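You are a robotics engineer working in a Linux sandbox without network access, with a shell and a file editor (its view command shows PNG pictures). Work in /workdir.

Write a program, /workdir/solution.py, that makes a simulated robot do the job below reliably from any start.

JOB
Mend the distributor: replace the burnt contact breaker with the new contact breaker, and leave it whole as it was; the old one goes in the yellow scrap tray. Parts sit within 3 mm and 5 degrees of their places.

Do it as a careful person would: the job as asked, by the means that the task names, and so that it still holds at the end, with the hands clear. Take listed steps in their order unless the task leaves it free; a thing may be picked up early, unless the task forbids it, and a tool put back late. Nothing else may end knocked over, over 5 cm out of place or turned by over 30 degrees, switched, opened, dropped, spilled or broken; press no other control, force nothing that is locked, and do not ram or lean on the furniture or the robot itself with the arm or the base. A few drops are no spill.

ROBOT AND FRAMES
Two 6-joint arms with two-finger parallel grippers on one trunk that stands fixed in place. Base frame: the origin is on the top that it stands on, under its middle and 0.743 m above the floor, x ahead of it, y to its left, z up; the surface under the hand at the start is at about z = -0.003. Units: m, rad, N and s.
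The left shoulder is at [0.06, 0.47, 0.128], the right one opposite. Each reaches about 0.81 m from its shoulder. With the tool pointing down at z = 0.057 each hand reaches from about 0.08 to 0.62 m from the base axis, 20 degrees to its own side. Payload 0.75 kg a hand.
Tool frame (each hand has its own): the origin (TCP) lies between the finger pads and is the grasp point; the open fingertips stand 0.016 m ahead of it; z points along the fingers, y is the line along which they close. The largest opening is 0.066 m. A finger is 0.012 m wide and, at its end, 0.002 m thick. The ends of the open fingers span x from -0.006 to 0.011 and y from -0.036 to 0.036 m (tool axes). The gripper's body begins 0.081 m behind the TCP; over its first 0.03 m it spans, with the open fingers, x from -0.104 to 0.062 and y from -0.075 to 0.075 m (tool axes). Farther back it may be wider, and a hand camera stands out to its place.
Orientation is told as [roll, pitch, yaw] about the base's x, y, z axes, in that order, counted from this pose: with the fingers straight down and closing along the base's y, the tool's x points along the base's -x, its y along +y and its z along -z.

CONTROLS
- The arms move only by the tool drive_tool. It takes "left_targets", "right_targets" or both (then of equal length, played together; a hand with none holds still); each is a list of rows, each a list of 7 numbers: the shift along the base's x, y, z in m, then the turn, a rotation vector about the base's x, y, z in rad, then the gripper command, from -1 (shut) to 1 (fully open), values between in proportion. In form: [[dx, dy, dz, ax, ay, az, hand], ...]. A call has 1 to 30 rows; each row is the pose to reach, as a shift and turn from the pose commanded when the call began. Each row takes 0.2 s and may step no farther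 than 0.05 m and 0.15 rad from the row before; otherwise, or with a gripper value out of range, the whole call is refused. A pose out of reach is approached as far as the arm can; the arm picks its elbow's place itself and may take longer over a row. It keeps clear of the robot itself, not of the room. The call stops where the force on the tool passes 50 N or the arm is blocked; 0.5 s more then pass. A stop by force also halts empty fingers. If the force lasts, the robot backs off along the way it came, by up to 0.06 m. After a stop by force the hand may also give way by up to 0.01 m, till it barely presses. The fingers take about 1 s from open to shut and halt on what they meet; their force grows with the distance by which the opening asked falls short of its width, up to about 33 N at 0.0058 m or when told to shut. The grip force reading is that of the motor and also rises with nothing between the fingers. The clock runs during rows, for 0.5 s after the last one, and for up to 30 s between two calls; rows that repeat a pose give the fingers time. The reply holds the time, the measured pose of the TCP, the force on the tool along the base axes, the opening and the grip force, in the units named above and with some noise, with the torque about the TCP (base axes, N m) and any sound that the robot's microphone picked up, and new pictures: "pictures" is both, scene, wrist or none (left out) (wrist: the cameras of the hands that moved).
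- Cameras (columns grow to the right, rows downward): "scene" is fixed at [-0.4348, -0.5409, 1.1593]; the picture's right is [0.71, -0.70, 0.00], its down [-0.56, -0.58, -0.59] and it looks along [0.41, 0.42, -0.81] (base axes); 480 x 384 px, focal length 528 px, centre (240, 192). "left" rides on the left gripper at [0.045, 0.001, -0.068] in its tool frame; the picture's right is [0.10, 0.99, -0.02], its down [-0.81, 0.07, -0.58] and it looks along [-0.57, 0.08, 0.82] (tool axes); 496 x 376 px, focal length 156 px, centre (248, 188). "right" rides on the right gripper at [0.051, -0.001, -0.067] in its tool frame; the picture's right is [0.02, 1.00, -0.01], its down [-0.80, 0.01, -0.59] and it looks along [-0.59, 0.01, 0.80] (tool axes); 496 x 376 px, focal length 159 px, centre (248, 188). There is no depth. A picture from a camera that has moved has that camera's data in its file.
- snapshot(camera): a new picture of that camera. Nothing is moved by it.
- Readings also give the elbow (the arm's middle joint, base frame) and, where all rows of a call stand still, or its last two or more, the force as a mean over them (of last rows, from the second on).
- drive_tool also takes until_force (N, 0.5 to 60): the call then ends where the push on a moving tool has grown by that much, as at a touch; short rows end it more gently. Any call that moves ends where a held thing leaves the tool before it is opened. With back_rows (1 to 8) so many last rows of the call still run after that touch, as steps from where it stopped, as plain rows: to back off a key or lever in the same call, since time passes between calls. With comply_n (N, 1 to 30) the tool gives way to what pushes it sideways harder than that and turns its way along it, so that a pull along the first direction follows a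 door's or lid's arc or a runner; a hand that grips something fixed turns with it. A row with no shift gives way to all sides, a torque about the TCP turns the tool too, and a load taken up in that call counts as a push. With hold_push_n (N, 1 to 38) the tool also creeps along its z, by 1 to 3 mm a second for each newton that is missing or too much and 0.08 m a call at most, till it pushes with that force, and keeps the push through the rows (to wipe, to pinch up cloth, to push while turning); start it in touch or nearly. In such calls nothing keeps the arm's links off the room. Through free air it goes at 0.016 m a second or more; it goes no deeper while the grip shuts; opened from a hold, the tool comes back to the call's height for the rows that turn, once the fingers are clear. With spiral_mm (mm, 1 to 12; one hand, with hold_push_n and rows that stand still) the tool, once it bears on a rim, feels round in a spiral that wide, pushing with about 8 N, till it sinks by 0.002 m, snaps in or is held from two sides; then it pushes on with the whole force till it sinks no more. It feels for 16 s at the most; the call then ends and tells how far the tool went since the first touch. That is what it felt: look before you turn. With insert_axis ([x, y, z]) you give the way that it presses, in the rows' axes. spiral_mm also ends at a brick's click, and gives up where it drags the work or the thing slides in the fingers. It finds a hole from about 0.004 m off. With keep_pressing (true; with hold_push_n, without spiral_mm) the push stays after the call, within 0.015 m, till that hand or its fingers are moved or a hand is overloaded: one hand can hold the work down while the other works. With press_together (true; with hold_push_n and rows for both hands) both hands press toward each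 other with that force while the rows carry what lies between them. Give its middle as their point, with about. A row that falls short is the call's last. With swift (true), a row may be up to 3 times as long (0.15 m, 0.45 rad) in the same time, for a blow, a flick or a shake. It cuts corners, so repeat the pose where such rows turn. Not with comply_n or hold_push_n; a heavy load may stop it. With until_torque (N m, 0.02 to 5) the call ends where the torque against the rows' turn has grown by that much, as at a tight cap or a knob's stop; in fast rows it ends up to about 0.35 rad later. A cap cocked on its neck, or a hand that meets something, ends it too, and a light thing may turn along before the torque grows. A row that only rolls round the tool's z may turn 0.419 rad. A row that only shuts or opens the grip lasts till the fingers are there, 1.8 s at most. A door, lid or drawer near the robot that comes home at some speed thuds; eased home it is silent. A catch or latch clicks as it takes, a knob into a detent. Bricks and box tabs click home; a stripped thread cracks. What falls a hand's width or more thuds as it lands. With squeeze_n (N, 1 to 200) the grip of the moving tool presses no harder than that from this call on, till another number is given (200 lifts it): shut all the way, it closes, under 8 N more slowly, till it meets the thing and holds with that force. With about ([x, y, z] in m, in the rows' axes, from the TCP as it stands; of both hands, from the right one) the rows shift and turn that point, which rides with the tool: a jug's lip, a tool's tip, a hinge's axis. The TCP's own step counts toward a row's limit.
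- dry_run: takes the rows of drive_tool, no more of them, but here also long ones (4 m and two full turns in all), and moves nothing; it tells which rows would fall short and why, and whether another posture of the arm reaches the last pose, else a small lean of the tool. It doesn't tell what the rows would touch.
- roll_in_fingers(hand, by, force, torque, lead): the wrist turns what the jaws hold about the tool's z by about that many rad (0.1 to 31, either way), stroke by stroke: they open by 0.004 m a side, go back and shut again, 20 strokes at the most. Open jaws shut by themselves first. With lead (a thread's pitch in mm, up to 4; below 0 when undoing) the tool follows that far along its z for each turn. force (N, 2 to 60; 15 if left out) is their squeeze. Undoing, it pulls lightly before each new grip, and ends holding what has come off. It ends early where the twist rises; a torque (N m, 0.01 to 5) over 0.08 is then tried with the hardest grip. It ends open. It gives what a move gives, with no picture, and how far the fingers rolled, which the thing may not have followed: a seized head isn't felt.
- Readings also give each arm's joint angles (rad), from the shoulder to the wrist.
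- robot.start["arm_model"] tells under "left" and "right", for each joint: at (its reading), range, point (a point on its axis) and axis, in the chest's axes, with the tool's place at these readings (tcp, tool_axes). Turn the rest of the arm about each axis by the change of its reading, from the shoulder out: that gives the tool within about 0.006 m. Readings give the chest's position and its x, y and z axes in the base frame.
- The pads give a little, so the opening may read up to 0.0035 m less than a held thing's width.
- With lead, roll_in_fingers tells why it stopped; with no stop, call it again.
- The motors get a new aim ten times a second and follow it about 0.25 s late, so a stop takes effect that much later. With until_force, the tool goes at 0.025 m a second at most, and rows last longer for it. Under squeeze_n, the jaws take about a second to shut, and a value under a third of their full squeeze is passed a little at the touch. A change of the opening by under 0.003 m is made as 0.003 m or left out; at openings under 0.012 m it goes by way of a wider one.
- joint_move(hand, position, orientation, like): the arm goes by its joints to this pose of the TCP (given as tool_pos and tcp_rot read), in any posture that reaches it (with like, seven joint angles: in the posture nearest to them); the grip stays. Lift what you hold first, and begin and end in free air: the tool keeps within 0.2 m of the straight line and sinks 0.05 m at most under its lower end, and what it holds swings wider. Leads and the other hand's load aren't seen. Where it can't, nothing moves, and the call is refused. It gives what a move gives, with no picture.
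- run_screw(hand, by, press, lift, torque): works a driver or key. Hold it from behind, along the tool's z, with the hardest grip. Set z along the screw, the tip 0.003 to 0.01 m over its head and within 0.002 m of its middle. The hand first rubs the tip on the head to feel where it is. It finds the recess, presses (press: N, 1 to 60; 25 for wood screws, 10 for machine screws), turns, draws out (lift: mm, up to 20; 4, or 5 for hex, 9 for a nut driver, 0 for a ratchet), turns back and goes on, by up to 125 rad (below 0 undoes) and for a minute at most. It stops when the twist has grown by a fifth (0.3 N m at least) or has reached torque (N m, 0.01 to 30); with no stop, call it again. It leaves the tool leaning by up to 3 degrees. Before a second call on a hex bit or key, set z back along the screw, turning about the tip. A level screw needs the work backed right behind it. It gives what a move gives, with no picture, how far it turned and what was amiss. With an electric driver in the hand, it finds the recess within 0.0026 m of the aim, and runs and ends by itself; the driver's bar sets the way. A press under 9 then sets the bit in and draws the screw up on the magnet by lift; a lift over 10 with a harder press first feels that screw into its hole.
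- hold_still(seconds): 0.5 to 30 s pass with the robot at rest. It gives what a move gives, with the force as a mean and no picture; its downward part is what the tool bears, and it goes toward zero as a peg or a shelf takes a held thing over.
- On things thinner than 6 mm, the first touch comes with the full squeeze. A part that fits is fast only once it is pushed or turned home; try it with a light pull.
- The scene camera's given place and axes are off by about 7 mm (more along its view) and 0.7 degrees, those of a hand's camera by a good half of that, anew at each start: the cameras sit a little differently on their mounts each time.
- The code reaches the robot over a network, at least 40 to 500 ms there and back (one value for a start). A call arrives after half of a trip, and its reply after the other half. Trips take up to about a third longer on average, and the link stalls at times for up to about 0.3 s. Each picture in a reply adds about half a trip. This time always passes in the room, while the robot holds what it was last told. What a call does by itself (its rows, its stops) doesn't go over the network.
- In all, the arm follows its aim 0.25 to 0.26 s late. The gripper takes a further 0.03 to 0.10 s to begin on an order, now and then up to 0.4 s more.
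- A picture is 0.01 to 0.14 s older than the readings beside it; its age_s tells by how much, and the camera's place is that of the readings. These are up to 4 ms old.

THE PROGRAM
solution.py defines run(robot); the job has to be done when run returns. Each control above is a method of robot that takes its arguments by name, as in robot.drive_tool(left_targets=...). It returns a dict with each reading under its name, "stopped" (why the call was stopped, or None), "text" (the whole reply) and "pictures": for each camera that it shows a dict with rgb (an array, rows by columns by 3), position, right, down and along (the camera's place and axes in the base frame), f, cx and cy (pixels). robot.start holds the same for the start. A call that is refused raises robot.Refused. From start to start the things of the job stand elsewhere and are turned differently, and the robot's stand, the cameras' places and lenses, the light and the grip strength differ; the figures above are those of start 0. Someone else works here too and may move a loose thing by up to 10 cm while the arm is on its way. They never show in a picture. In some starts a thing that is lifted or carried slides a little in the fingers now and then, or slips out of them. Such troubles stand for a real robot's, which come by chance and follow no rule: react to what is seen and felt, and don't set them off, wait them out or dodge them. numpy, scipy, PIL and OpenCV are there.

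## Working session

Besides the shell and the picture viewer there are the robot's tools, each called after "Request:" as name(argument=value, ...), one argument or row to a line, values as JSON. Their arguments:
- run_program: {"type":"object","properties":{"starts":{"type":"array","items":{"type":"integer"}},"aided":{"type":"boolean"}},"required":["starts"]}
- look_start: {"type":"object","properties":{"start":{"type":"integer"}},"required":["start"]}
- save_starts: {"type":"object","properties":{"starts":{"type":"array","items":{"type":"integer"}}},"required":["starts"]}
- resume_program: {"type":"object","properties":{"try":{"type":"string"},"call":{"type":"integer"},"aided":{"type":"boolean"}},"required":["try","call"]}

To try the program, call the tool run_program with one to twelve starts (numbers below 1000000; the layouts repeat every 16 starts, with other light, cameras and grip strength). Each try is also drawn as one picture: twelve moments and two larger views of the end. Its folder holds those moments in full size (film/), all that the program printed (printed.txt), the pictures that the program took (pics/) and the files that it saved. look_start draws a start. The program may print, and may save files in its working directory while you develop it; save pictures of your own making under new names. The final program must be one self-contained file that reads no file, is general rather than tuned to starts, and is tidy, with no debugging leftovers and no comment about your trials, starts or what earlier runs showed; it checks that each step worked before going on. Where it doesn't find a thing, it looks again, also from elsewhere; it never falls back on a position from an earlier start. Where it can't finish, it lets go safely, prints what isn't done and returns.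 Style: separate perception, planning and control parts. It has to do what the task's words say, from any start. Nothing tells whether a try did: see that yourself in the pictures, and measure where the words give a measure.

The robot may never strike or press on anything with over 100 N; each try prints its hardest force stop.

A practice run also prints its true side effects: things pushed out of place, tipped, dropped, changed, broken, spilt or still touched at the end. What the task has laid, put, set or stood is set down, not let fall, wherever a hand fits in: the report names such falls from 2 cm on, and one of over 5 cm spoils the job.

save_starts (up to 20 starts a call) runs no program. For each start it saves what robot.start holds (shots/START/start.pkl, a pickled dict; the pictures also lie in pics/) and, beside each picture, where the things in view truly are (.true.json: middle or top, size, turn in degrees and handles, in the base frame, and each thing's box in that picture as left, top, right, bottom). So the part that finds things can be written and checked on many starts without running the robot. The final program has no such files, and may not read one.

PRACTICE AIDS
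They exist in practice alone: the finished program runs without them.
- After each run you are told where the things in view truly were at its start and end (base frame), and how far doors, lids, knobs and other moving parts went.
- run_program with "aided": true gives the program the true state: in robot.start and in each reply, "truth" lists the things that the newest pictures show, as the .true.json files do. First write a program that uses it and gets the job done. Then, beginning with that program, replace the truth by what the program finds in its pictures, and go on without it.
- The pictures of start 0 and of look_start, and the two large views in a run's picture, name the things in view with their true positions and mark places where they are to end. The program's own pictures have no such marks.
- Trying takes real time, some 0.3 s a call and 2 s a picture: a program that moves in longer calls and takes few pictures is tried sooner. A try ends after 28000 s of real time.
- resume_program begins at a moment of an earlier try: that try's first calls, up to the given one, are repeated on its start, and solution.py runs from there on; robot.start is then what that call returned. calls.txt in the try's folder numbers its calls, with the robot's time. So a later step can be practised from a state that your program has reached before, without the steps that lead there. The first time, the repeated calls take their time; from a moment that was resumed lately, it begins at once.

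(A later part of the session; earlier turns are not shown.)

```bash
cd /workdir && cat src/70_job.py
```

```text
# ======================================================================================
# The job
# ======================================================================================

class Job:
    """Carries out the repair with one arm at a time, while the other rests."""

    ATTEMPTS, TRIES_IN_ONE_GRIP = 16, 6

    def __init__(self, robot):
        self.arms = [Arm(robot, "left"), Arm(robot, "right")]
        self.arm = self.bench = self.planner = None
        self.held = self.grip = None
        self.tries_in_grip = 0

    def steps(self):
        """What has to be done, in its order."""
        return [("survey the bench", self.survey),
                ("take off the cap", lambda: self.take_off(self.bench.cap)),
                ("take off the rotor arm", lambda: self.take_off(self.bench.rotor)),
                ("take off the dust shield", lambda: self.take_off(self.bench.shield)),
                ("put the burnt breaker in the tray", self.scrap),
                ("fit the new breaker", lambda: self.fit(self.bench.breaker)),
                ("put the dust shield back", lambda: self.fit(self.bench.shield)),
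                ("put the rotor arm back", lambda: self.fit(self.bench.rotor)),
                ("put the cap back", lambda: self.fit(self.bench.cap)),
                ("see that the burnt breaker is still in the tray", self.scrap)]

    # ---- steps ----

    def survey(self):
        calibrator = Calibrator(arm.kin for arm in self.arms)
        for arm in self.arms:
            arm.travel(resting_pose(arm.side))
        for arm in reversed(self.arms):
            for tool in survey_poses(arm.side):
                if arm.kin.margin(tool) > 0.03:
                    arm.travel(tool)
                    calibrator.add(arm.look())
            arm.travel(resting_pose(arm.side))
        calibrator.solve()
        self.bench = Bench(calibrator.views, calibrator.cloud)
        self.planner = Planner(self.bench, [arm.kin for arm in self.arms])

    def take_off(self, part):
        self.persist(part, lambda: self.transfer(part, Stage.STANDING))

    def scrap(self):
        burnt = self.bench.burnt
        self.persist(burnt, lambda: self.lies_in_tray(burnt) or self.transfer(burnt, Stage.GOAL) and self.lies_in_tray(burnt))

    def fit(self, part):
        self.persist(part, lambda: self.transfer(part, Stage.GOAL) and self.secure(part))

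    def persist(self, part, attempt):
        for _ in range(self.ATTEMPTS):
            try:
                self.recover()
                if attempt():
                    return
            except Setback as setback:
                print(f"{part.name}: {setback}; trying again")
        raise StepFailed(f"the {part.name} did not get to its place")

    def transfer(self, part, stage):
        """Take a part and put it down as near to a stage as one grip allows; true if it has got there."""
        stages = list(Stage)[stage:]
        if self.held is None:
            self.take(part, stages)
        return self.put(stages) == stage

    def secure(self, part):
        """Check that a part sits in its seat, and press it home if it does not."""
        if self.sits_right(part) and (self.arm.clicked or not part.clicks):
            return True
        self.press_from_above(part)
        return self.sits_right(part)

    # ---- moving about ----

    def free_arms(self):
        """The arms that may move now, the one in use first."""
        return [self.arm] if self.held else sorted(self.arms, key=lambda arm: arm is not self.arm)

    def use(self, kin):
        arm = next(arm for arm in self.arms if arm.kin is kin)
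        if self.arm not in (None, arm):
            self.go(resting_pose(self.arm.side))
        self.arm = arm

    @property
    def load(self):
        return self.held and self.bench.shape(self.held, inverse(self.grip.tool))

    def try_to_go(self, target):
        space = self.planner.space(self.arm.kin, self.arm.opening, self.load)
        for needed in (NEAR_GAPS[0], MM, -3 * MM):
            if (start := space.way_out(self.arm.goal, needed)) is not None:
                break
        else:
            return False
        route = space.route(start, target)
        if route and not self.arm.creep(start, resistance=8):
            raise Setback("the hand met something on its way")
        for tool in route or ():
            self.arm.travel(tool)
            self.check_hold()
        return bool(route)

    def go(self, target):
        if not self.try_to_go(target):
            raise Setback(f"there is no free way for the {self.arm.hand} arm")

    def open(self, opening):
        if self.held is None and abs(self.arm.aimed_opening - opening) > MM:
            self.arm.grip(opening)

    # ---- looking ----

    def look_from(self, tools):
        views = []
        for tool in tools:
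            if self.try_to_go(tool):
                self.open(FULL_OPENING)
                views.append(self.arm.look(self.load))
        return views

    def look_round(self, part, count=3, least_rise=0.032):
        """Views of where a part is believed to be, with the hand that much above it; if need be by the other arm."""
        for arm in self.free_arms():
            space = self.planner.space(arm.kin, FULL_OPENING, self.load)
            if tools := space.viewpoints(part.thing, self.bench.things(part), count + part.fallen, least_rise):
                self.use(arm.kin)
                if views := self.look_from(tools[::1 if arm.meant[5] < 0 else -1]):
                    return views
        return []

    def look_over(self):
        """Views of the whole bench."""
        views = []
        for arm in self.free_arms():
            self.use(arm.kin)
            space = self.planner.space(arm.kin, FULL_OPENING, self.load)
            views += self.look_from([view.tool for view in self.bench.overview
                                     if view.kin is arm.kin and space.gap(view.tool) >= TRAVEL_GAP])
        return views

    def search(self, part):
        """Look over the bench, and closely at all that may be the part."""
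        last_seen = part.thing
        for _ in range(2):
            views = self.look_over()
            if part is self.bench.tray:
                self.bench.spot_tray(views)
            else:
                any(self.examine(part, guess) for guess in self.bench.suspects(part, views))
            if not part.lost:
                return
            part.thing, part.fallen = last_seen, part is not self.bench.tray
        raise StepFailed(f"the {part.name} is nowhere to be seen")

    def examine(self, part, guess):
        part.thing = guess
        self.mind_cap(part, guess.frame)
        self.use(self.planner.nearest_arm(guess))
        views = self.look_round(part, least_rise=0.032 + part.fallen * guess.ball[1])
        return bool(views) and self.bench.measure(part, views)

    def inspect(self, part):
        """Measure a part from close by; gives the views."""
        views = self.look_round(part)
        if not views:
            raise StepFailed(f"there is no way to look at the {part.name}")
        if not self.bench.measure(part, views):
            raise Setback(f"the {part.name} is not where it should be")
        return views

    def check_neighbours(self, part, views):
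        """See to the other loose things that these views do not show in their places."""
        for other in self.bench.parts:
            if other is not part and not other.seated and self.bench.seems_gone(other, views):
                self.check_place(other)

    def check_place(self, part):
        """See from above that a loose thing is where it was."""
        if self.held is None:
            self.use(self.planner.nearest_arm(part.thing))
        part.lost = any(self.bench.has_moved(part, view) for view in self.look_round(part, 1, 0.06))
        if part.lost:
            raise Setback(f"the {part.name} has been moved")

    def mind_cap(self, part, place):
        """Check on the parked cap before the hand goes low near it, since it is tall enough to be in the way."""
        cap = self.bench.cap
        if not (part is cap or cap.seated or self.bench.is_on_top(place)) and cap.thing:
            if distance(cap.thing.frame, place) < 0.28:
                self.check_place(cap)

    def lies_in_tray(self, part):
        if part is self.held or not self.bench.is_in_tray(part):
            return False
        self.check_place(self.bench.tray)
        self.inspect(part)
        return self.bench.is_in_tray(part)

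    def sits_right(self, part):
        views = self.inspect(part)
        part.thing, _ = fit_edges(part.thing, views, leeway(2, 3, 4, 3 if part.period else 0), self.bench.things(part))
        miss = difference(part.thing.frame, part.seat)
        return np.hypot(*miss[:2]) < 2.2 * MM and -3 * MM < miss[2] < 1.5 * MM and np.linalg.norm(miss[3:]) < 4 * DEG

    # ---- taking ----

    def take(self, part, stages):
        self.mind_cap(part, part.thing.frame)
        self.use(self.planner.nearest_arm(part.thing) if part.fallen else self.planner.choose_grip(part, stages)[0])
        self.check_neighbours(part, self.inspect(part))
        kin, grip, way = self.planner.choose_grip(part, stages)
        lift = self.planner.lift(part, part.thing.frame)
        self.use(kin)
        self.open(self.planner.opening(grip.hold))
        try:
            self.reach_round(part, grip, way)
            self.close_on(part, grip)
        except Setback:
            self.planner.bad_tools.append(way.end)
            raise
        if not self.arm.creep(shifted(self.arm.goal, lift * UP), resistance=25):
            raise Setback("it does not come up")
        self.check_hold()

    def reach_round(self, part, grip, way):
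        self.go(way.hover)
        if self.bench.has_moved(part, self.arm.look()):
            raise Setback("it has been moved")
        if not self.arm.creep(way.entry):
            raise Setback("the hand met something on its way")
        play = (self.arm.opening - grip.hold.width * self.bench.scale * MM) / 2
        self.arm.line_up(way, PAD_POINT, np.clip(play / 3, 0.7 * MM, 1.2 * MM))
        if self.bench.has_moved(part, self.arm.look()):
            raise Setback("it has been moved")
        if not self.arm.creep(way.end) and np.linalg.norm(difference(way.end, self.arm.tool)[:3]) > 4 * MM:
            self.arm.move(way.entry, 5 * MM)
            raise Setback("the fingers did not get round it")

    def close_on(self, part, grip):
        self.arm.grip(0, squeeze_n=part.squeeze)
        if not self.fits_fingers(grip):
            self.release(grip)
            raise Setback("the fingers did not close on it")
        self.arm.relax()
        in_hand = part.thing.at(inverse(self.arm.tool) @ part.thing.frame)
        axis = in_hand.frame[:3, 2]
        squared = in_hand.turned(np.cross(axis, unit(axis * [1, 0, 1])), PAD_POINT)
        centred = shifted(squared.frame, -squared.to_world(grip.hold.point) * [0, 1, 0])
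        self.held, self.grip, self.tries_in_grip = part, Grip(inverse(centred), grip.hold), 0
        part.thing, part.seated = None, False

    def fits_fingers(self, grip):
        return -4.5 * MM < self.arm.opening - grip.hold.width * self.bench.scale * MM < 4 * MM

    def check_hold(self):
        if self.held and not self.fits_fingers(self.grip):
            raise Setback("it has slipped out of the fingers")

    # ---- putting down ----

    def check_grip(self):
        """See how the held part lies in the fingers; gives how far it has moved there."""
        view = self.arm.look()
        believed = self.bench.shape(self.held, view.tool @ inverse(self.grip.tool))
        seen, score = fit_in_hand(believed, view, self.bench.things(), is_round=not self.held.period)
        if score < Bench.GLIMPSED:
            return 0.0
        self.grip = Grip(inverse(seen.frame) @ view.tool, self.grip.hold)
        return seen.offset_from(believed)

    def choose_way(self, stages):
        return self.planner.choose_way(self.arm.kin, self.held, self.grip, stages)

    def put(self, stages):
        part = self.held
        self.tries_in_grip += 1
        if self.tries_in_grip > self.TRIES_IN_ONE_GRIP:
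            stages = [stage for stage in stages if stage != Stage.GOAL]
        self.check_grip()
        stage, way = self.choose_way(stages)
        if part.scrap and stage == Stage.GOAL:
            self.check_place(self.bench.tray)
        self.mind_cap(part, way.end)
        for _ in range(3):
            self.go(way.hover)
            slid = self.check_grip()
            stage, way = self.choose_way(list(Stage)[stage:])
            if slid < 1.5 * MM and distance(way.hover, self.arm.goal) < 5 * MM:
                break
        else:
            self.go(way.hover)
        if not self.arm.creep(way.entry):
            raise Setback("it met something on its way")
        at_seat = stage == Stage.GOAL and not part.scrap
        if at_seat:
            self.insert(part, way)
        else:
            self.set_down(way)
        part.thing, part.seated = self.bench.shape(part, way.end @ inverse(self.grip.tool)), at_seat
        part.fallen = not at_seat and (part.fallen or tilt(part.thing.frame) > 10 * DEG)
        self.release(self.grip)
        return stage

    def set_down(self, way):
        if self.arm.creep(shifted(way.end, -14 * MM * UP)) or self.arm.tool[2, 3] > way.end[2, 3] + 7 * MM:
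            self.planner.bad_spots.append(way.end[:3, 3])
            self.arm.move(way.entry, 5 * MM)
            raise Setback("it did not come to rest where it should")
        self.arm.relax()

    def insert(self, part, way):
        arm = self.arm
        arm.clicked = False
        arm.line_up(way, inverse(self.grip.tool)[:3, 3], 0.6 * MM)
        if self.check_grip() > 1.5 * MM:
            arm.move(way.entry, 5 * MM)
            raise Setback("it has slid in the fingers")
        arm.creep(shifted(way.end, -3 * MM * UP), steer=False)
        if arm.tool[2, 3] - way.end[2, 3] > 2.8 * MM:
            arm.move(way.entry, 5 * MM)
            raise Setback("it caught before its seat")
        arm.press(32 if part.clicks else 10)

    def press_from_above(self, part):
        arms = sorted(self.arms, key=lambda arm: arm is not self.arm)
        arm, way = next(((arm, way) for arm in arms if (way := self.planner.pressing_way(arm.kin, part))), (None, None))
        if arm is None:
            raise StepFailed(f"no hand gets at the top of the {part.name}")
        self.use(arm.kin)
        self.open(0)
        self.go(way.hover)
        arm.creep(way.entry)
        arm.line_up(way, PAD_POINT, 1.5 * MM)
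        arm.clicked = False
        arm.creep(shifted(way.end, -8 * MM * UP), steer=False)
        arm.press(32)
        arm.creep(way.entry)

    def release(self, grip):
        """Open the fingers and draw them back."""
        self.held = self.grip = None
        self.arm.grip(self.planner.opening(grip.hold))
        self.arm.creep(self.arm.goal @ pose([0, 0, -0.024]))

    # ---- when things go wrong ----

    def recover(self):
        """Open the hand if its part has left the grip, and find whatever is lost."""
        if self.held and not (self.arm.holding and self.fits_fingers(self.grip)):
            part, grip = self.held, self.grip
            part.thing = self.bench.dropped(part, self.arm.tool @ inverse(grip.tool))
            part.lost = part.fallen = True
            self.held = self.grip = None
            self.arm.grip(self.planner.opening(grip.hold))
        for part in (self.bench.cap, *reversed(self.bench.parts)):
            if part.lost:
                self.search(part)

    def let_go(self):
        """Set down what is held, and take the hands out of the way."""
        if self.held:
            self.persist(self.held, lambda: self.held is None or self.put(list(Stage)[1:]))
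        if self.arm:
            self.go(resting_pose(self.arm.side))


def run(robot):
    job = Job(robot)
    steps = job.steps()
    try:
        while steps:
            steps[0][1]()
            steps.pop(0)
        print("The distributor is mended.")
    except (StepFailed, robot.Refused) as failure:
        print(f"Stopped: {failure}. Not done: {', '.join(name for name, _ in steps)}.")
    try:
        job.let_go()
    except (StepFailed, robot.Refused) as failure:
        print(f"The hands are not clear: {failure}.")
```

```bash
cd /workdir && cat src/00_head.py src/10_model.py src/60_control.py
```

```text
"""Replace the contact breaker of an ignition distributor.

The arms first calibrate themselves from their own pictures.  Cap, rotor arm and dust
shield are then taken off and parked, the burnt breaker is laid in the scrap tray, the
new one is set on its pins, and shield, rotor and cap go back on.

Parts of this file: geometry, robot model, perception, planning, control, job.
"""
import collections
import dataclasses
import enum
import functools
import itertools

import cv2
import numpy as np
from scipy import ndimage
from scipy.linalg import block_diag
from scipy.spatial import ConvexHull
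from scipy.spatial.transform import Rotation

MM = 0.001
DEG = np.pi / 180
UP = np.array([0.0, 0.0, 1.0])


class StepFailed(Exception):
    """A step of the job did not work out."""


class Setback(StepFailed):
    """Something went amiss that another attempt may put right."""


# ======================================================================================
# Geometry: poses are 4 x 4 matrices
# ======================================================================================

def rotation(vector):
    return Rotation.from_rotvec(vector).as_matrix()


def rotation_vector(matrix):
    return Rotation.from_matrix(matrix).as_rotvec()


def rot_y(angle):
    c, s = np.cos(angle), np.sin(angle)
    return np.array([[c, 0, s], [0, 1, 0], [-s, 0, c]])


def rot_z(angle):
    c, s = np.cos(angle), np.sin(angle)
    return np.array([[c, -s, 0], [s, c, 0], [0, 0, 1]])


def pose(position=(0, 0, 0), axes=np.eye(3)):
    frame = np.eye(4)
    frame[:3, :3], frame[:3, 3] = axes, position
    return frame


def inverse(frame):
    return pose(-frame[:3, :3].T @ frame[:3, 3], frame[:3, :3].T)


def apply(frame, points):
    return np.asarray(points, float) @ frame[:3, :3].T + frame[:3, 3]


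def shifted(frame, shift):
    return pose(frame[:3, 3] + shift, frame[:3, :3])


def at_height(frame, height):
    return shifted(frame, UP * (height - frame[2, 3]))


def difference(target, frame):
    """Shift and turn, in base axes, that take `frame` to `target`."""
    return np.r_[target[:3, 3] - frame[:3, 3], rotation_vector(target[:3, :3] @ frame[:3, :3].T)]


def distance(target, frame):
    return np.linalg.norm(target[:3, 3] - frame[:3, 3])


def direction(target, frame):
    return unit(target[:3, 3] - frame[:3, 3])


def displaced(frame, step):
    return pose(frame[:3, 3] + step[:3], rotation(step[3:6]) @ frame[:3, :3])


def wrap(angle, period=2 * np.pi):
    return (angle + period / 2) % period - period / 2


def unit(vectors):
    return vectors / np.maximum(np.linalg.norm(vectors, axis=-1, keepdims=True), 1e-12)


def heading(frame):
    """Turn of a frame about the vertical, read from its y axis."""
    return np.arctan2(-frame[0, 1], frame[1, 1])


def tilt(frame):
    return np.arccos(np.clip(frame[2, 2], -1, 1))


def slant(tool):
    """Angle by which a tool is off pointing straight down."""
    return np.pi - tilt(tool)


def resting_on(side):
    """A pose in which this direction of the frame's own points down."""
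    up = -unit(np.asarray(side, float))
    across = unit(np.cross(up, [1, 0, 0] if abs(up[0]) < 0.9 else UP))
    return pose(axes=np.array([np.cross(across, up), across, up]))


def pointing_down(position, yaw, lean=(0, 0, 0)):
    """Tool pose with the fingers down, turned by `yaw` and then by the vector `lean`."""
    return pose(position, rotation(lean) @ rot_z(yaw) @ np.diag([-1.0, 1.0, -1.0]))


def level(angle):
    """The horizontal direction at this angle from the x axis."""
    return np.array([np.cos(angle), np.sin(angle), 0])


def cross_matrices(v):
    zero = np.zeros(len(v))
    return np.stack([zero, -v[:, 2], v[:, 1], v[:, 2], zero, -v[:, 0],
                     -v[:, 1], v[:, 0], zero], 1).reshape(-1, 3, 3)


# ======================================================================================
# Robot model
# ======================================================================================

class Kinematics:
    """One arm: waist, shoulder, elbow and a spherical wrist, with its calibration."""

    def __init__(self, start, hand):
        model = start["arm_model"][hand]
        real = [i for i, axis in enumerate(model["axis"]) if np.any(axis)]
        chest = UP * start["chest position"][2]
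        points = np.array(model["point"])[real] + chest
        tool = pose(np.array(model["tcp"]) + chest, np.array(model["tool_axes"]).T)
        self.shoulder = points[1]
        self.lengths = np.linalg.norm(np.diff([*points[[1, 2, 4]], tool[:3, 3]], axis=0), axis=1)
        joints = self.joints(tool)
        sense = np.sign(np.sum(self.jacobian(joints)[3:].T * np.array(model["axis"])[real], 1))
        room = (np.array(model["range"]) - np.array(model["at"])[:, None])[real]
        self.limits = np.sort(joints[:, None] + sense[:, None] * room, axis=1)
        picture = start["pictures"][hand]
        self.nominal_mount = inverse(read_tool(start, hand)) @ read_camera(picture)
        self.lens = picture["f"], np.array([picture["cx"], picture["cy"]]) - 0.5, np.array(picture["rgb"].shape[1::-1])
        self.errors = np.zeros(12)  # six encoder offsets, then the camera's shift and turn

    def chain(self, q):
        """Elbow, wrist centre, tool pose and joint axes."""
        waist = rot_z(q[0])
        forearm = waist @ rot_y(q[1] + q[2]) @ rot_z(q[3])
        tool = forearm @ rot_y(q[4]) @ rot_z(q[5])
        elbow = self.shoulder + self.lengths[0] * (waist @ rot_y(q[1]))[:, 2]
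        wrist = elbow + self.lengths[1] * forearm[:, 2]
        axes = np.array([UP, waist[:, 1], waist[:, 1], forearm[:, 2], forearm[:, 1], tool[:, 2]])
        return elbow, wrist, pose(wrist + self.lengths[2] * tool[:, 2], tool), axes

    def tool(self, q):
        return self.chain(q)[2]

    def jacobian(self, q):
        elbow, wrist, tool, axes = self.chain(q)
        pivots = np.array([self.shoulder, self.shoulder, elbow, wrist, wrist, wrist])
        return np.vstack([np.cross(axes, tool[:3, 3] - pivots).T, axes.T])

    def joints(self, tool):
        """Joint angles for a tool pose; the elbow is straight where it is too far away."""
        upper, fore, hand = self.lengths
        reach = tool[:3, 3] - hand * tool[:3, 2] - self.shoulder
        waist = np.arctan2(reach[1], reach[0])
        elbow = np.arccos(np.clip((reach @ reach - upper ** 2 - fore ** 2) / (2 * upper * fore), -1, 1))
        shoulder = (np.arctan2(np.hypot(*reach[:2]), reach[2])
                    - np.arctan2(fore * np.sin(elbow), upper + fore * np.cos(elbow)))
        w = (rot_z(waist) @ rot_y(shoulder + elbow)).T @ tool[:3, :3]
        return np.array([waist, shoulder, elbow, np.arctan2(w[1, 2], w[0, 2]),
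                         np.arccos(np.clip(w[2, 2], -1, 1)), np.arctan2(w[2, 1], -w[2, 0])])

    @property
    def offsets(self):
        return self.errors[:6]

    def camera(self, read_joints, errors=None):
        """True pose of the hand's camera at these joint readings."""
        errors = self.errors if errors is None else errors
        return self.tool(read_joints + errors[:6]) @ displaced(self.nominal_mount, errors[6:])

    def margin(self, tool):
        """How far (rad) the arm stays from its joint stops and singular postures."""
        q = self.joints(tool)
        read = q - self.offsets
        return min(np.min(read - self.limits[:, 0]), np.min(self.limits[:, 1] - read),
                   q[2] - 0.25, q[4] - 0.2, 1.5 - abs(q[3]))


def read_tool(reply, hand):
    axes = Rotation.from_euler("xyz", reply[hand + "_tcp_rot"]).as_matrix()
    return pose(reply[hand + "_tool_pos"], axes @ np.diag([-1.0, 1.0, -1.0]))


def read_camera(picture):
    axes = np.array([picture["right"], picture["down"], picture["along"]]).T
    return pose(picture["position"], Rotation.from_matrix(axes).as_matrix())


# ======================================================================================
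# Control
# ======================================================================================

class Arm:
    """Drives one arm in calibrated coordinates, and makes up for its joints' sag and friction."""

    GIVE = np.array([0, 0.0039, 0.0027, 0.0039, 0.0039, 0])               # rad for a newton metre
    WEIGHT = 9.0                                                          # newtons by which the hand sags
    FRICTION = np.array([0.003, 0.0034, 0.0075, 0.0024, 0.0037, 0.0036])  # rad by which a joint trails
    LOAD_FRICTION = np.array([0, 0.016, 0, 0, 0, 0])                      # and more for each metre of lever

    def __init__(self, robot, hand):
        self.robot, self.hand = robot, hand
        self.side = 1 if hand == "left" else -1
        self.kin = Kinematics(robot.start, hand)
        self.aimed_opening = FULL_OPENING
        self.clicked = self.holding = False
        self._note(robot.start)
        self._start_afresh()
        self.command = self._aim(self.meant)

    def _note(self, reply):
        self.read_joints = self.kin.joints(read_tool(reply, self.hand))
        self.opening = reply[self.hand + "_gripper_width"]
        self.force = np.array(reply[self.hand + "_contact_force"])
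        self.clicked |= any(sound in str(reply.get("heard")) for sound in ("snap", "click"))

    def _start_afresh(self):
        self.meant = self.read_joints.copy()            # the readings that the last move was to end at
        self.drift = np.zeros(6)                        # the way that each joint last moved
        self.push = 0.0                                 # newtons with which the tool is to press down
        self.command = self.kin.tool(self.read_joints)  # the pose at which the motors are believed to aim

    @property
    def tool(self):
        return self.kin.tool(self.read_joints + self.kin.offsets)

    @property
    def goal(self):
        return self.kin.tool(self.meant + self.kin.offsets)

    def look(self, load=None):
        reply = self.robot.snapshot(camera=self.hand)
        return View(self.kin, reply["pictures"][self.hand], self.opening, load)

    def _drive(self, steps, **options):
        grip = float(np.clip(2 * self.aimed_opening / FULL_OPENING - 1, -1, 1))
        rows = [[*map(float, step), grip] for step in steps]
        reply = self.robot.drive_tool(**{self.hand + "_targets": rows}, **options)
        slipped = self.holding and (reply[self.hand + "_finger_force"] < 3 or "left the tool" in reply["text"]
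                                    or reply[self.hand + "_gripper_width"] < self.opening - 5 * MM)
        self._note(reply)
        self.holding &= not slipped
        if reply["stopped"] or "now the measured one" in reply["text"]:
            self._start_afresh()
            raise Setback(f"the {self.hand} arm {reply['stopped'] or 'fell short'}")
        if "out of reach" in reply["text"]:
            self.command = self._aim(self.read_joints)
            raise Setback(f"the {self.hand} arm fell short")
        if slipped:
            raise Setback("the grip has given way")

    def _aim(self, readings):
        """The command under which the arm goes on to these joint readings."""
        levers = self.kin.jacobian(readings)[2]
        friction = self.FRICTION + self.LOAD_FRICTION * np.abs(levers)
        self.drift = np.clip(self.drift + (readings - self.meant) / friction, -1, 1)
        self.meant = readings
        return self.kin.tool(readings + (self.WEIGHT - self.push) * self.GIVE * levers + friction * self.drift)

    def _play(self, path):
        """Pass through these joint angles."""
        for begin in range(0, len(path), 29):
            aims = [self._aim(q - self.kin.offsets) for q in path[begin:begin + 29]]
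            steps = [difference(aim, self.command) for aim in aims]
            if np.linalg.norm(steps[0][:3]) > 0.045 or np.linalg.norm(steps[0][3:]) > 0.14:
                steps.insert(0, steps[0] / 2)
            self.command = aims[-1]
            self._drive(steps)

    def _path(self, target, pace):
        return straight_path(self.kin, self.meant + self.kin.offsets, self.kin.joints(target), pace)

    def _learn(self, gain, except_along=np.zeros(3)):
        """Put a share of the present miss down to the command."""
        miss = np.clip(difference(self.tool, self.goal), -0.02, 0.02)
        miss[:3] -= except_along * (miss[:3] @ except_along)
        self.command = displaced(self.command, gain * miss)

    def grip(self, opening, **options):
        self.aimed_opening, self.holding = opening, False
        self._drive(np.zeros((3, 6)), **options)
        self.holding = opening == 0 and self.opening > 4 * MM

    def move(self, target, pace):
        """Go along a straight line, by `pace` in each row."""
        self._play(self._path(target, pace))

    def travel(self, target):
        """Go through free air and come to rest within some millimetres of `target`."""
        path = self._path(target, 0.03)
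        self._play(path + 2 * path[-1:])
        self._learn(0.3)

    def creep(self, target, steer=True, resistance=5.0):
        """Feel the way to `target` in small steps; false where something is met first.

        The tool is steered along its line unless something else guides it.
        """
        line = difference(target, self.goal)
        if np.linalg.norm(line[:3]) < MM:
            return True
        ahead = unit(line[:3])
        stuck, free_force = 0.0, max(-self.force @ ahead, 3.0)
        while (left := difference(target, self.tool)[:3] @ ahead) > 0.7 * MM:
            step, before = np.clip(0.7 * left, MM, 3 * MM if left < 0.025 else 6 * MM), self.tool
            self.move(pose(self.goal[:3, 3] + step * ahead, target[:3, :3]), 0.55 * step)
            moved, force = difference(self.tool, before)[:3] @ ahead, -self.force @ ahead
            stuck = stuck + step - moved if moved < 0.6 * step else 0.0
            rise = (force - free_force) / resistance
            if stuck > 3 * MM * resistance or (stuck > 2.5 * MM and rise > 1) or rise > 2.2:
                return False
            if not stuck:
                free_force += np.clip(force - free_force, -1, 0.4)
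                self._learn(0.5 * steer, ahead)
        return True

    def line_up(self, way, point, tolerance):
        """Go from the way's entry to its gate until a point of the tool arrives there closely."""
        for attempt in range(5):
            if not self.creep(way.gate):
                raise Setback("the hand met something on its way")
            miss = apply(self.tool, point) - apply(way.gate, point)
            off_line = np.linalg.norm(np.cross(miss, unit(difference(way.gate, way.entry)[:3])))
            turned = np.linalg.norm(difference(self.tool, way.gate)[3:])
            if max(off_line / tolerance, turned / (1.2 * DEG)) < 1 + 0.25 * attempt:
                return
            self.move(shifted(way.gate, RUN_UP * unit(difference(way.entry, way.gate)[:3])), 4 * MM)
        raise Setback("the hand did not get on its line")

    def press(self, force):
        """Press straight down, harder and harder, until it clicks or `force` is reached; then ease off."""
        while not self.clicked and self.force[2] < force and self.push < 1.5 * force:
            self.push += 3.0
            self._play(2 * [self.meant + self.kin.offsets])
        self.relax()

    def relax(self):
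        """Stay where the tool is, without pushing or pulling."""
        self.push, self.drift, self.meant = 0.0, self.drift / 2, self.read_joints.copy()
        self._play(2 * [self.meant + self.kin.offsets])
```

```bash
cd /workdir && cat src/30_fit.py src/45_bench.py
```

```text
# ======================================================================================
# Perception: fitting shapes to pictures
# ======================================================================================

FAINT_EDGE = 5.0  # colour change a pixel at which an edge counts half


def edge_normals(view, points, directions):
    """Pixels of edge points, the edges' normals there, and how long a piece each stands for."""
    pixels = view.project(points)
    along = view.project(points + MM * directions) - pixels
    return pixels, unit(along)[:, ::-1] * [1, -1], np.minimum(np.linalg.norm(along, axis=1) / 1.5, 1)


def edge_profiles(view, pixels, normals, offsets):
    """Contrast across each edge, at these offsets along its normal."""
    spots = pixels[:, None] + np.r_[offsets[0] - 0.5, offsets, offsets[-1] + 0.5][:, None] * normals[:, None]
    along = (normals[:, ::-1] * [0.7, -0.7])[:, None]
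    colours = (view.colours(spots - along) + view.colours(spots + along)) / 2
    return np.linalg.norm(colours[:, 2:] - colours[:, :-2], axis=2)


def nearest_edges(view, pixels, normals, reach):
    """Distance to the likeliest edge along each normal, and how far it can be trusted."""
    offsets = np.arange(-np.ceil(2 * reach + 2), np.ceil(2 * reach + 2) + 0.1, 0.5)
    contrast = edge_profiles(view, pixels, normals, offsets)
    before, here, after = contrast[:, :-2], contrast[:, 1:-1], contrast[:, 2:]
    place = offsets[1:-1] + 0.25 * (after - before) / np.maximum(2 * here - before - after, 1e-6)
    trust = ((here >= before) & (here > after)) * here ** 2 / (here ** 2 + FAINT_EDGE ** 2)
    trust = trust * (0.5 + 0.5 * here / (here + 5 * FAINT_EDGE)) / (1 + (place / reach) ** 2) ** 2
    trust *= (here / (ndimage.maximum_filter1d(here, 13, axis=1) + 1e-6)) ** 2  # halos of sharpened edges
    best = np.arange(len(pixels)), trust.argmax(1)
    return np.clip(place[best], offsets[0], offsets[-1]), trust[best]


def edge_sensitivity(view, points, normals):
    """Pixels by which each point moves along its normal for a metre along each base axis."""
    local = (points - view.eye) @ view.camera[:3, :3]
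    in_camera = np.c_[normals, -np.sum(normals * local[:, :2], 1) / local[:, 2]]
    return in_camera * view.focal / local[:, 2:] @ view.camera[:3, :3].T


def fit_edges(thing, views, spread, others=(), reaches=(2, 1.5, 1, 1, 1), axes=np.eye(3)):
    """Move a thing until its edges lie on those of the pictures.

    `spread` tells how far it may be off: shift and turn along `axes`, and relative size.
    Returns the thing and the share of its edges that were found.
    """
    prior, axes = thing, block_diag(axes, axes, 1)
    stiffness = axes @ np.diag(np.maximum(spread, 1e-7) ** -2.0) @ axes.T
    found = 0.0
    for reach in reaches:
        hessian = stiffness.copy()
        pull = stiffness @ np.r_[difference(prior.frame, thing.frame), np.log(prior.scale / thing.scale)]
        found, expected = 0.0, 1e-6
        for view in views:
            points, directions = thing.visible_edges(view, [*others, *view.hand])
            if len(points) == 0:
                continue
            pixels, normals, lengths = edge_normals(view, points, directions)
            offsets, trust = nearest_edges(view, pixels, normals, reach)
            by_shift, lever = edge_sensitivity(view, points, normals), points - thing.position
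            rows = np.c_[by_shift, np.cross(lever, by_shift), np.sum(lever * by_shift, 1)]
            weighted = rows.T * trust * lengths / reach ** 2
            hessian, pull = hessian + weighted @ rows, pull + weighted @ offsets
            found, expected = found + trust @ lengths, expected + lengths.sum()
        step = np.linalg.solve(hessian, pull)
        thing = Thing(thing.solids, displaced(thing.frame, step), thing.scale * np.exp(step[6]))
        found /= expected
    return thing, found


def leeway(side, height, lean, turn, size=0.0):
    """Spread for `fit_edges`, from millimetres and degrees."""
    return np.array([side * MM, side * MM, height * MM, lean * DEG, lean * DEG, turn * DEG, size])


def log_colours(colours):
    return np.log(np.maximum(colours, 0) + 8)


def paint_scores(colours, backdrop):
    """How well colours suit each of the paints, from -1 to 1, against a backdrop's colour."""
    logs = log_colours(colours)
    red, yellow = logs[..., 0] - logs[..., 1], logs[..., 1] - logs[..., 2]
    lighter = logs.mean(-1) - log_colours(backdrop).mean()
    is_red = (red - 0.33) / 0.15
    is_yellow = (yellow - 0.3 - 3 * np.maximum(red - 0.3, 0)) / 0.15
    plain = 1 - np.maximum(is_red, is_yellow)
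    return np.tanh(np.stack([np.minimum(is_red, 2 - is_yellow), is_yellow, np.minimum((-lighter - 0.4) / 0.3, plain),
                             np.minimum((lighter - 0.2) / 0.2, plain), np.minimum(0.3, plain)], -1))


def look_up(image, pixels):
    pixels = pixels.astype(np.float32)
    return cv2.remap(image, pixels[..., 0], pixels[..., 1], cv2.INTER_LINEAR, borderMode=cv2.BORDER_REPLICATE)


class Matcher:
    """Rates poses of a thing near one place by the paints and edges that the views show."""

    EDGE_WEIGHT = 4.0

    def __init__(self, near, views, others=(), paint_weight=1.0):
        self.views, self.others, self.paint_weight = views, list(others), paint_weight
        self.paints = [self._paint_map(view, *near.ball) for view in views]
        self.edges = [view.edge_field for view in views]

    @staticmethod
    def _paint_map(view, centre, radius):
        rows, columns = np.indices(view.hand_mask.shape)
        column, row = view.project(centre)
        away = np.hypot(rows - row, columns - column) / view.focal * np.linalg.norm(centre - view.eye) / radius
        around = (away > 0.8) & (away < 2.2) & ~view.hand_mask
        scores = paint_scores(view.smooth, np.median(view.smooth[around if around.any() else ~around], 0))
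        scores[view.hand_mask, PAINTS.index("black")] = 0.5
        return scores.astype(np.float32)

    def tally(self, thing, shifts, with_edges=True):
        """For each shift of the thing, the agreement of its paints and their area, and that of its edges and their length."""
        paint, edge = np.zeros((2, len(shifts)))
        area = length = 1e-6
        for view, paint_map, edge_map in zip(self.views, self.paints, self.edges):
            points, paints = thing.visible_surface(view, [*self.others, *view.hand])
            if len(points) == 0:
                continue
            scores = view.sample(paint_map, points, shifts)[:, np.arange(len(points)), paints]
            weights = np.bincount(paints)[paints] ** -0.5  # a small patch of another paint tells much
            paint, area = paint + scores @ weights, area + weights.sum()
            points, directions = thing.visible_edges(view, [*self.others, *view.hand]) if with_edges else ((), ())
            if len(points):
                _, normals, lengths = edge_normals(view, points, directions)
                weights = lengths[:, None] * normals[:, [0, 0, 1]] * normals[:, [0, 1, 1]] * [1, 2, 1]
                field = view.sample(edge_map, points, shifts)
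                edge, length = edge + field.reshape(len(shifts), -1) @ np.float32(weights.ravel()), length + lengths.sum()
        return paint, area, edge, length

    def rate(self, thing, shifts, with_edges=True):
        paint, area, edge, length = self.tally(thing, shifts, with_edges)
        return self.paint_weight * paint / area + self.EDGE_WEIGHT * edge / length

    def score(self, thing):
        return self.rate(thing, np.zeros((1, 3)))[0]

    def best(self, things, shifts, count=1, with_edges=True):
        """The likeliest of these poses, each under its best shift."""
        ranked = []
        for thing in things:
            scores = self.rate(thing, shifts, with_edges)
            ranked.append((scores.max(), thing.at(shifted(thing.frame, shifts[scores.argmax()]))))
        return [thing for _, thing in sorted(ranked, key=lambda entry: -entry[0])[:count]]


class TumbleMatcher(Matcher):
    """Rates poses by how much they explain that the other things do not, so that very different ones compare."""

    CHANCE = 0.2, 0.15  # agreement of paints and of edges that tells nothing

    def __init__(self, near, views, others, floor, blur):
        super().__init__(near, views, others)
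        self.floor = floor
        _, self.area, _, self.length = Matcher(near, views).tally(near, np.zeros((1, 3)))
        for index, view in enumerate(views):
            known = np.zeros(view.hand_mask.shape, bool)
            for thing in others:
                points, _ = thing.visible_edges(view, others)
                known[tuple(view.project(points).round().astype(int).T[::-1])] = True
            edges = view.edge_field * np.float32(np.where(ndimage.binary_dilation(known, np.ones((3, 3))), 0.3, 1))[..., None]
            width = blur * view.focal / np.linalg.norm(near.centre - view.eye)
            self.edges[index] = cv2.GaussianBlur(edges, (0, 0), max(width, 0.1))
            for paint, scores in zip(PAINTS, np.moveaxis(self.paints[index], 2, 0)):
                alike = view.mask([Thing([s for s in t.solids if s.paint == paint], t.frame, t.scale) for t in others])
                scores[alike] = np.minimum(scores[alike], 2 * self.CHANCE[0])

    def rate(self, thing, shifts, with_edges=True):
        paint, area, edge, length = self.tally(thing, shifts, with_edges)
        sunk = np.maximum(self.floor - 3 * MM - thing.lowest - shifts[:, 2], 0)
        return ((paint - self.CHANCE[0] * area) / self.area - 0.05 * sunk / MM
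                + self.EDGE_WEIGHT * (edge - self.CHANCE[1] * length) / self.length)


def lattice(step, *spans):
    """Shifts on a grid that reaches by the `spans` vectors to either side."""
    counts = [int(np.ceil(np.linalg.norm(span) / step)) for span in spans]
    return np.array(list(itertools.product(*(np.linspace(-1, 1, 2 * n + 1) for n in counts)))) @ np.array(spans)


def level_lattice(step, span):
    return lattice(step, [span, 0, 0], [0, span, 0])


def angles(step, span):
    """Angles to either side of zero, or all round if `span` is a half turn."""
    count = int(np.ceil(span / step - 1e-6))
    return np.linspace(-span, span, 2 * count + 1)[int(span >= np.pi):]


# ======================================================================================
# Perception: what is where
# ======================================================================================

OVERVIEW_HEIGHT = 0.17  # of the tool, for pictures of the whole bench

# Where and how the pads may hold a part, and the play of each open finger; in millimetres and degrees.
Hold = collections.namedtuple("Hold", "point width yaws skew fits_seat play", defaults=[4])


class Stage(enum.IntEnum):
    """How a part is put down.  From each but the last resort, one grip takes it on to the one before."""

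    GOAL, STANDING, LYING, OVERTURNED, ANYHOW = range(5)


@dataclasses.dataclass(eq=False)
class Part:
    """A loose thing: what is known of its kind, in millimetres, and where it is."""

    name: str
    solids: list
    period: float            # turn after which it looks the same; 0 if it is round
    holds: list = ()
    flanks: list = ()        # directions of its own that may point down when it lies
    home: tuple = (0, 0, 0)  # its seat, from that of the cap
    gate: float = 0          # height over the seat at which it has to be lined up
    lift: float = 0          # height over the seat at which it is free
    depot: tuple = ()        # where it is best parked: metres ahead and to the side
    clicks: bool = False
    scrap: bool = False
    squeeze: float = 200     # newtons
    seat: np.ndarray = None
    thing: Thing = None      # where it is, or was last; None while it is held
    seated: bool = True
    lost: bool = False
    fallen: bool = False     # it may lie any way up


def parts_list():
    all_round = range(0, 360, 15)
    cap = Part("cap", CAP, np.pi / 2, gate=10, lift=52, depot=(0.21, 0.29), clicks=True,
               holds=[Hold((0, 0, 41), 54.2, all_round, 0, True), Hold((0, 0, 54), 54.2, all_round, 0, False)],
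               flanks=[level(angle * DEG) + 0.37 * UP for angle in all_round])
    rotor = Part("rotor arm", ROTOR, 2 * np.pi, home=(0, 0, 28.1), gate=15, lift=15, depot=(0.18, 0.17), clicks=True,
                 holds=[Hold((0, 0, 9), 21.6, (0, 15, 30, 150, 165, 180, 195, 210, 330, 345), 0, True),
                        Hold((5, 0, 14), 31.5, (90, 270), 20, False)],
                 flanks=[level(70 * DEG), level(-70 * DEG)])
    shield = Part("dust shield", SHIELD, 0, home=(0, 0, 3.4), gate=8, lift=41, depot=(0.06, 0.27), squeeze=15,
                  holds=[Hold((0, 0, 14), 55, all_round, 0, True)],
                  flanks=[level(angle * DEG) for angle in all_round])
    new = Part("new breaker", BREAKER, 2 * np.pi, home=(0.7, -14.2, 3.4), gate=12, lift=12, depot=(0.10, 0.16),
               holds=[Hold((-0.7, 0, 10), 25.4, (90, 270), 10, True), Hold((-8, 0, 10), 11.4, (0, 180), 10, False),
                      Hold((0, 0, 10), 11.6, (0, 180), 10, False), Hold((10.5, -0.7, 10), 10.2, (0, 180), 10, False)],
               flanks=[level(90 * DEG), level(-90 * DEG)], seated=False)
    burnt = dataclasses.replace(new, name="burnt breaker", solids=BURNT, scrap=True, seated=True)
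    return [cap, rotor, shield, burnt, new, Part("scrap tray", [], np.pi, seated=False)]


class Bench:
    """What is known of the things on the bench."""

    GLIMPSED, RECOGNISED = 1.0, 1.3  # least scores of fits that are believed, from afar and from close by

    def __init__(self, views, cloud):
        self.survey, self.overview = views, [view for view in views if view.tool[2, 3] > OVERVIEW_HEIGHT]
        self.parts = self.cap, self.rotor, self.shield, self.burnt, self.breaker, self.tray = parts_list()
        self.untouched = [part for part in self.parts if part.seated]
        self.set_distributor(find_seated_cap(views))
        self.leaflet = find_leaflet(cloud, self.floor)
        self.mounts = robot_mounts(find_mast(views, [self.cap.thing, *self.stand]))
        self.spot_tray(views)
        self.spot_breaker(views)
        self.surveyed = self.things()

    def set_distributor(self, cap):
        """Place the distributor and all that it holds under its cap."""
        self.scale = cap.scale
        self.floor = cap.position[2] - BODY_HEIGHT * cap.scale * MM
        self.body, self.stand = Thing(BODY, cap.frame, cap.scale), stand_under(cap)
        for part in self.parts:
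            part.seat = pose(cap.to_world(part.home), cap.frame[:3, :3])
            if part.seated:
                part.thing = self.shape(part, part.seat)

    def shape(self, part, frame):
        return Thing(part.solids, frame, self.scale)

    def standing(self, part, spot, yaw=0.0):
        return self.shape(part, pose([*spot[:2], self.floor], rot_z(yaw)))

    def dropped(self, part, place):
        """The part as it would lie after a straight fall from a place."""
        thing = self.shape(part, place)
        ground = part.seat[2, 3] if self.is_on_top(place) else self.floor
        return thing.at(shifted(place, (ground - thing.lowest) * UP))

    def things(self, but=None, with_bowl=True):
        """All things except one part; without the bowl, also except the distributor's top and what sits there."""
        parts = [part.thing for part in self.parts if part is not but and (with_bowl or not part.seated)]
        things = [*self.mounts, *self.stand, self.leaflet, self.body if with_bowl else None, *parts]
        return [thing for thing in things if thing]

    def is_on_top(self, place):
        """Whether a place is on or over the distributor's bowl."""
        x, y, z = self.body.to_local(place[:3, 3])
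        return np.hypot(x, y) < 50 and z > -15

    def is_in_tray(self, part):
        place, (low, high) = self.tray.thing.to_local(part.thing.centre), self.tray.thing.bounds
        return bool(np.all((low + TRAY_WALL < place) & (place < high - TRAY_WALL)))

    # ---- from afar ----

    def spot_tray(self, views):
        others = [thing for thing in self.things(self.tray) if thing is not self.burnt.thing]
        self.tray.thing = find_tray(views, self.floor, others)
        self.tray.lost = self.tray.thing is None

    def spot_breaker(self, views):
        others, fits = self.things(self.breaker), [(None, self.GLIMPSED)]
        for spot in TopView(views, self.floor + 12 * MM, others).spots("red", 5.5 * MM)[:4]:
            guess = self.standing(self.breaker, spot)
            if near := clearest_views(views, guess, others, 5):
                fits.append(settle(turns_of(guess, np.pi), near, others, 14 * MM, 2 * MM))
        self.breaker.thing, _ = max(fits, key=lambda fit: fit[1])
        self.breaker.lost = self.breaker.thing is None

    def suspects(self, part, views):
        """The part at the places where these views may show it, the likeliest first."""
        shape = self.standing(part, (0, 0))
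        flat = [FOOT_PLATE] + [thing.solids for thing in self.surveyed if thing is self.tray.thing]
        now, then = (TopView(pictures, 1.3 * shape.centre[2] - 0.3 * self.floor, [t for t in things if t.solids not in flat])
                     for pictures, things in ((views, self.things(part)), (self.overview, self.surveyed)))
        spots = now.new_spots(then, shape.ball[1])[:3]
        for spot in now.spots(part.solids[0].paint, part.solids[0].radii[0] * MM)[:2]:
            spots += [spot] * all(np.linalg.norm(spot - other) > 0.03 for other in spots)
        yaw = heading(part.thing.frame) if part.thing else 0.0
        on_top = self.shape(part, pose([*self.body.position[:2], part.seat[2, 3]], rot_z(yaw)))
        return [on_top] * part.fallen + [self.standing(part, spot, yaw) for spot in spots]

    def has_moved(self, part, view):
        """Whether this view shows that a part is not where it was."""
        thing, others, radius = part.thing, self.things(part), part.thing.ball[1]
        whole = len(thing.visible_surface(view)[0]) if view.contains(thing.centre) else np.inf
        if len(thing.visible_surface(view, [*others, *view.hand])[0]) < 0.5 * whole + 1:
            return False
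        matcher, shifts = Matcher(thing, [view], others), level_lattice(max(radius / 50, 0.8 * MM), 0.7 * radius)
        scores = np.max([matcher.rate(turned, shifts) for turned in turns_of(thing, 6 * DEG, about=thing.centre)], 0)
        here = scores[np.linalg.norm(shifts, axis=1) < (10 if part is self.tray else 4.5) * MM].max()
        return here < max(self.GLIMPSED + 0.1, scores.max() - 0.3)

    def seems_gone(self, part, views):
        """Whether the best of some views, if it shows a part large enough, misses it."""
        return any(np.linalg.norm(part.thing.centre - view.eye) < 14 * part.thing.ball[1] and self.has_moved(part, view)
                   for view in clearest_views(views, part.thing, self.things(part), 1))

    # ---- from close by ----

    def measure(self, part, views):
        """Fit a part to close views of where it is believed to be; it is lost if it is not there."""
        if part is self.cap and part in self.untouched:
            self.set_distributor(fit_edges(part.thing, views + self.survey, leeway(3, 3, 0.3, 3, 0.02))[0])
        if part.fallen:
            thing, score = self._fit_fallen(part, views)
        else:
            about, shift, rise = (self.body.position, 2 * MM, MM) if part.seated else (None, 16 * MM, 2 * MM)
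            thing, score = settle(turns_of(part.thing, part.period / 2, about=about), views, self.things(part), shift, rise)
        firm = [other for other in self.things(part, with_bowl=False) if other is not self.leaflet]
        least = self.GLIMPSED if part.seated else self.RECOGNISED
        part.lost = score < least or min(other.gap(thing.outline) for other in firm) < -10 * MM
        if part.lost:
            part.fallen, part.seated = part.fallen or part.seated, False
            return False
        part.thing = thing
        if part.fallen:
            aside = np.hypot(*difference(thing.frame, part.seat)[:2])
            part.seated = self.is_on_top(thing.frame) and aside < 4 * MM and tilt(thing.frame) < 12 * DEG
            if abs(thing.frame[2, 2]) < 0.7 and not self.is_on_top(thing.frame):
                part.flanks = [*part.flanks, -thing.frame[2, :3]]
        if part in self.untouched:
            self._note_seat(part)
        return True

    def _fit_fallen(self, part, views):
        others = self.things(part)
        ground = self.body.position[2] - 5 * MM if self.is_on_top(part.thing.frame) else self.floor
        thing, news = fit_tumbled(part.thing, part.period, views, others, ground)
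        twins = [thing.at(thing.frame @ pose(axes=rot_z(turn))) for turn in np.arange(0, 2 * np.pi, part.period or DEG)]
        thing = min(twins, key=lambda twin: np.linalg.norm(difference(twin.frame, part.thing.frame)[3:]))
        if tilt(thing.frame) < 6 * DEG and not self.is_on_top(thing.frame):
            upright = thing.at(pose(thing.position, rot_z(heading(thing.frame))))
            thing, _ = fit_edges(upright, views, leeway(2, 2, 0, 4 * bool(part.period)), others)
        return thing, min(Matcher(thing, views, others).score(thing), self.RECOGNISED * news / 0.4)

    def _note_seat(self, part):
        """Remember how a part sat before it was first touched."""
        self.untouched.remove(part)
        if part is self.burnt:  # its pins stand square to the body, which is measured better
            squares = turns_of(self.shape(part, part.seat), np.pi, np.pi / 2, self.body.position)
            square = min(squares, key=part.thing.offset_from)
            part.thing = square if square.offset_from(part.thing) < 4 * MM else part.thing
            self.breaker.seat = part.thing.frame
        part.seat, part.seated = part.thing.frame, True
```

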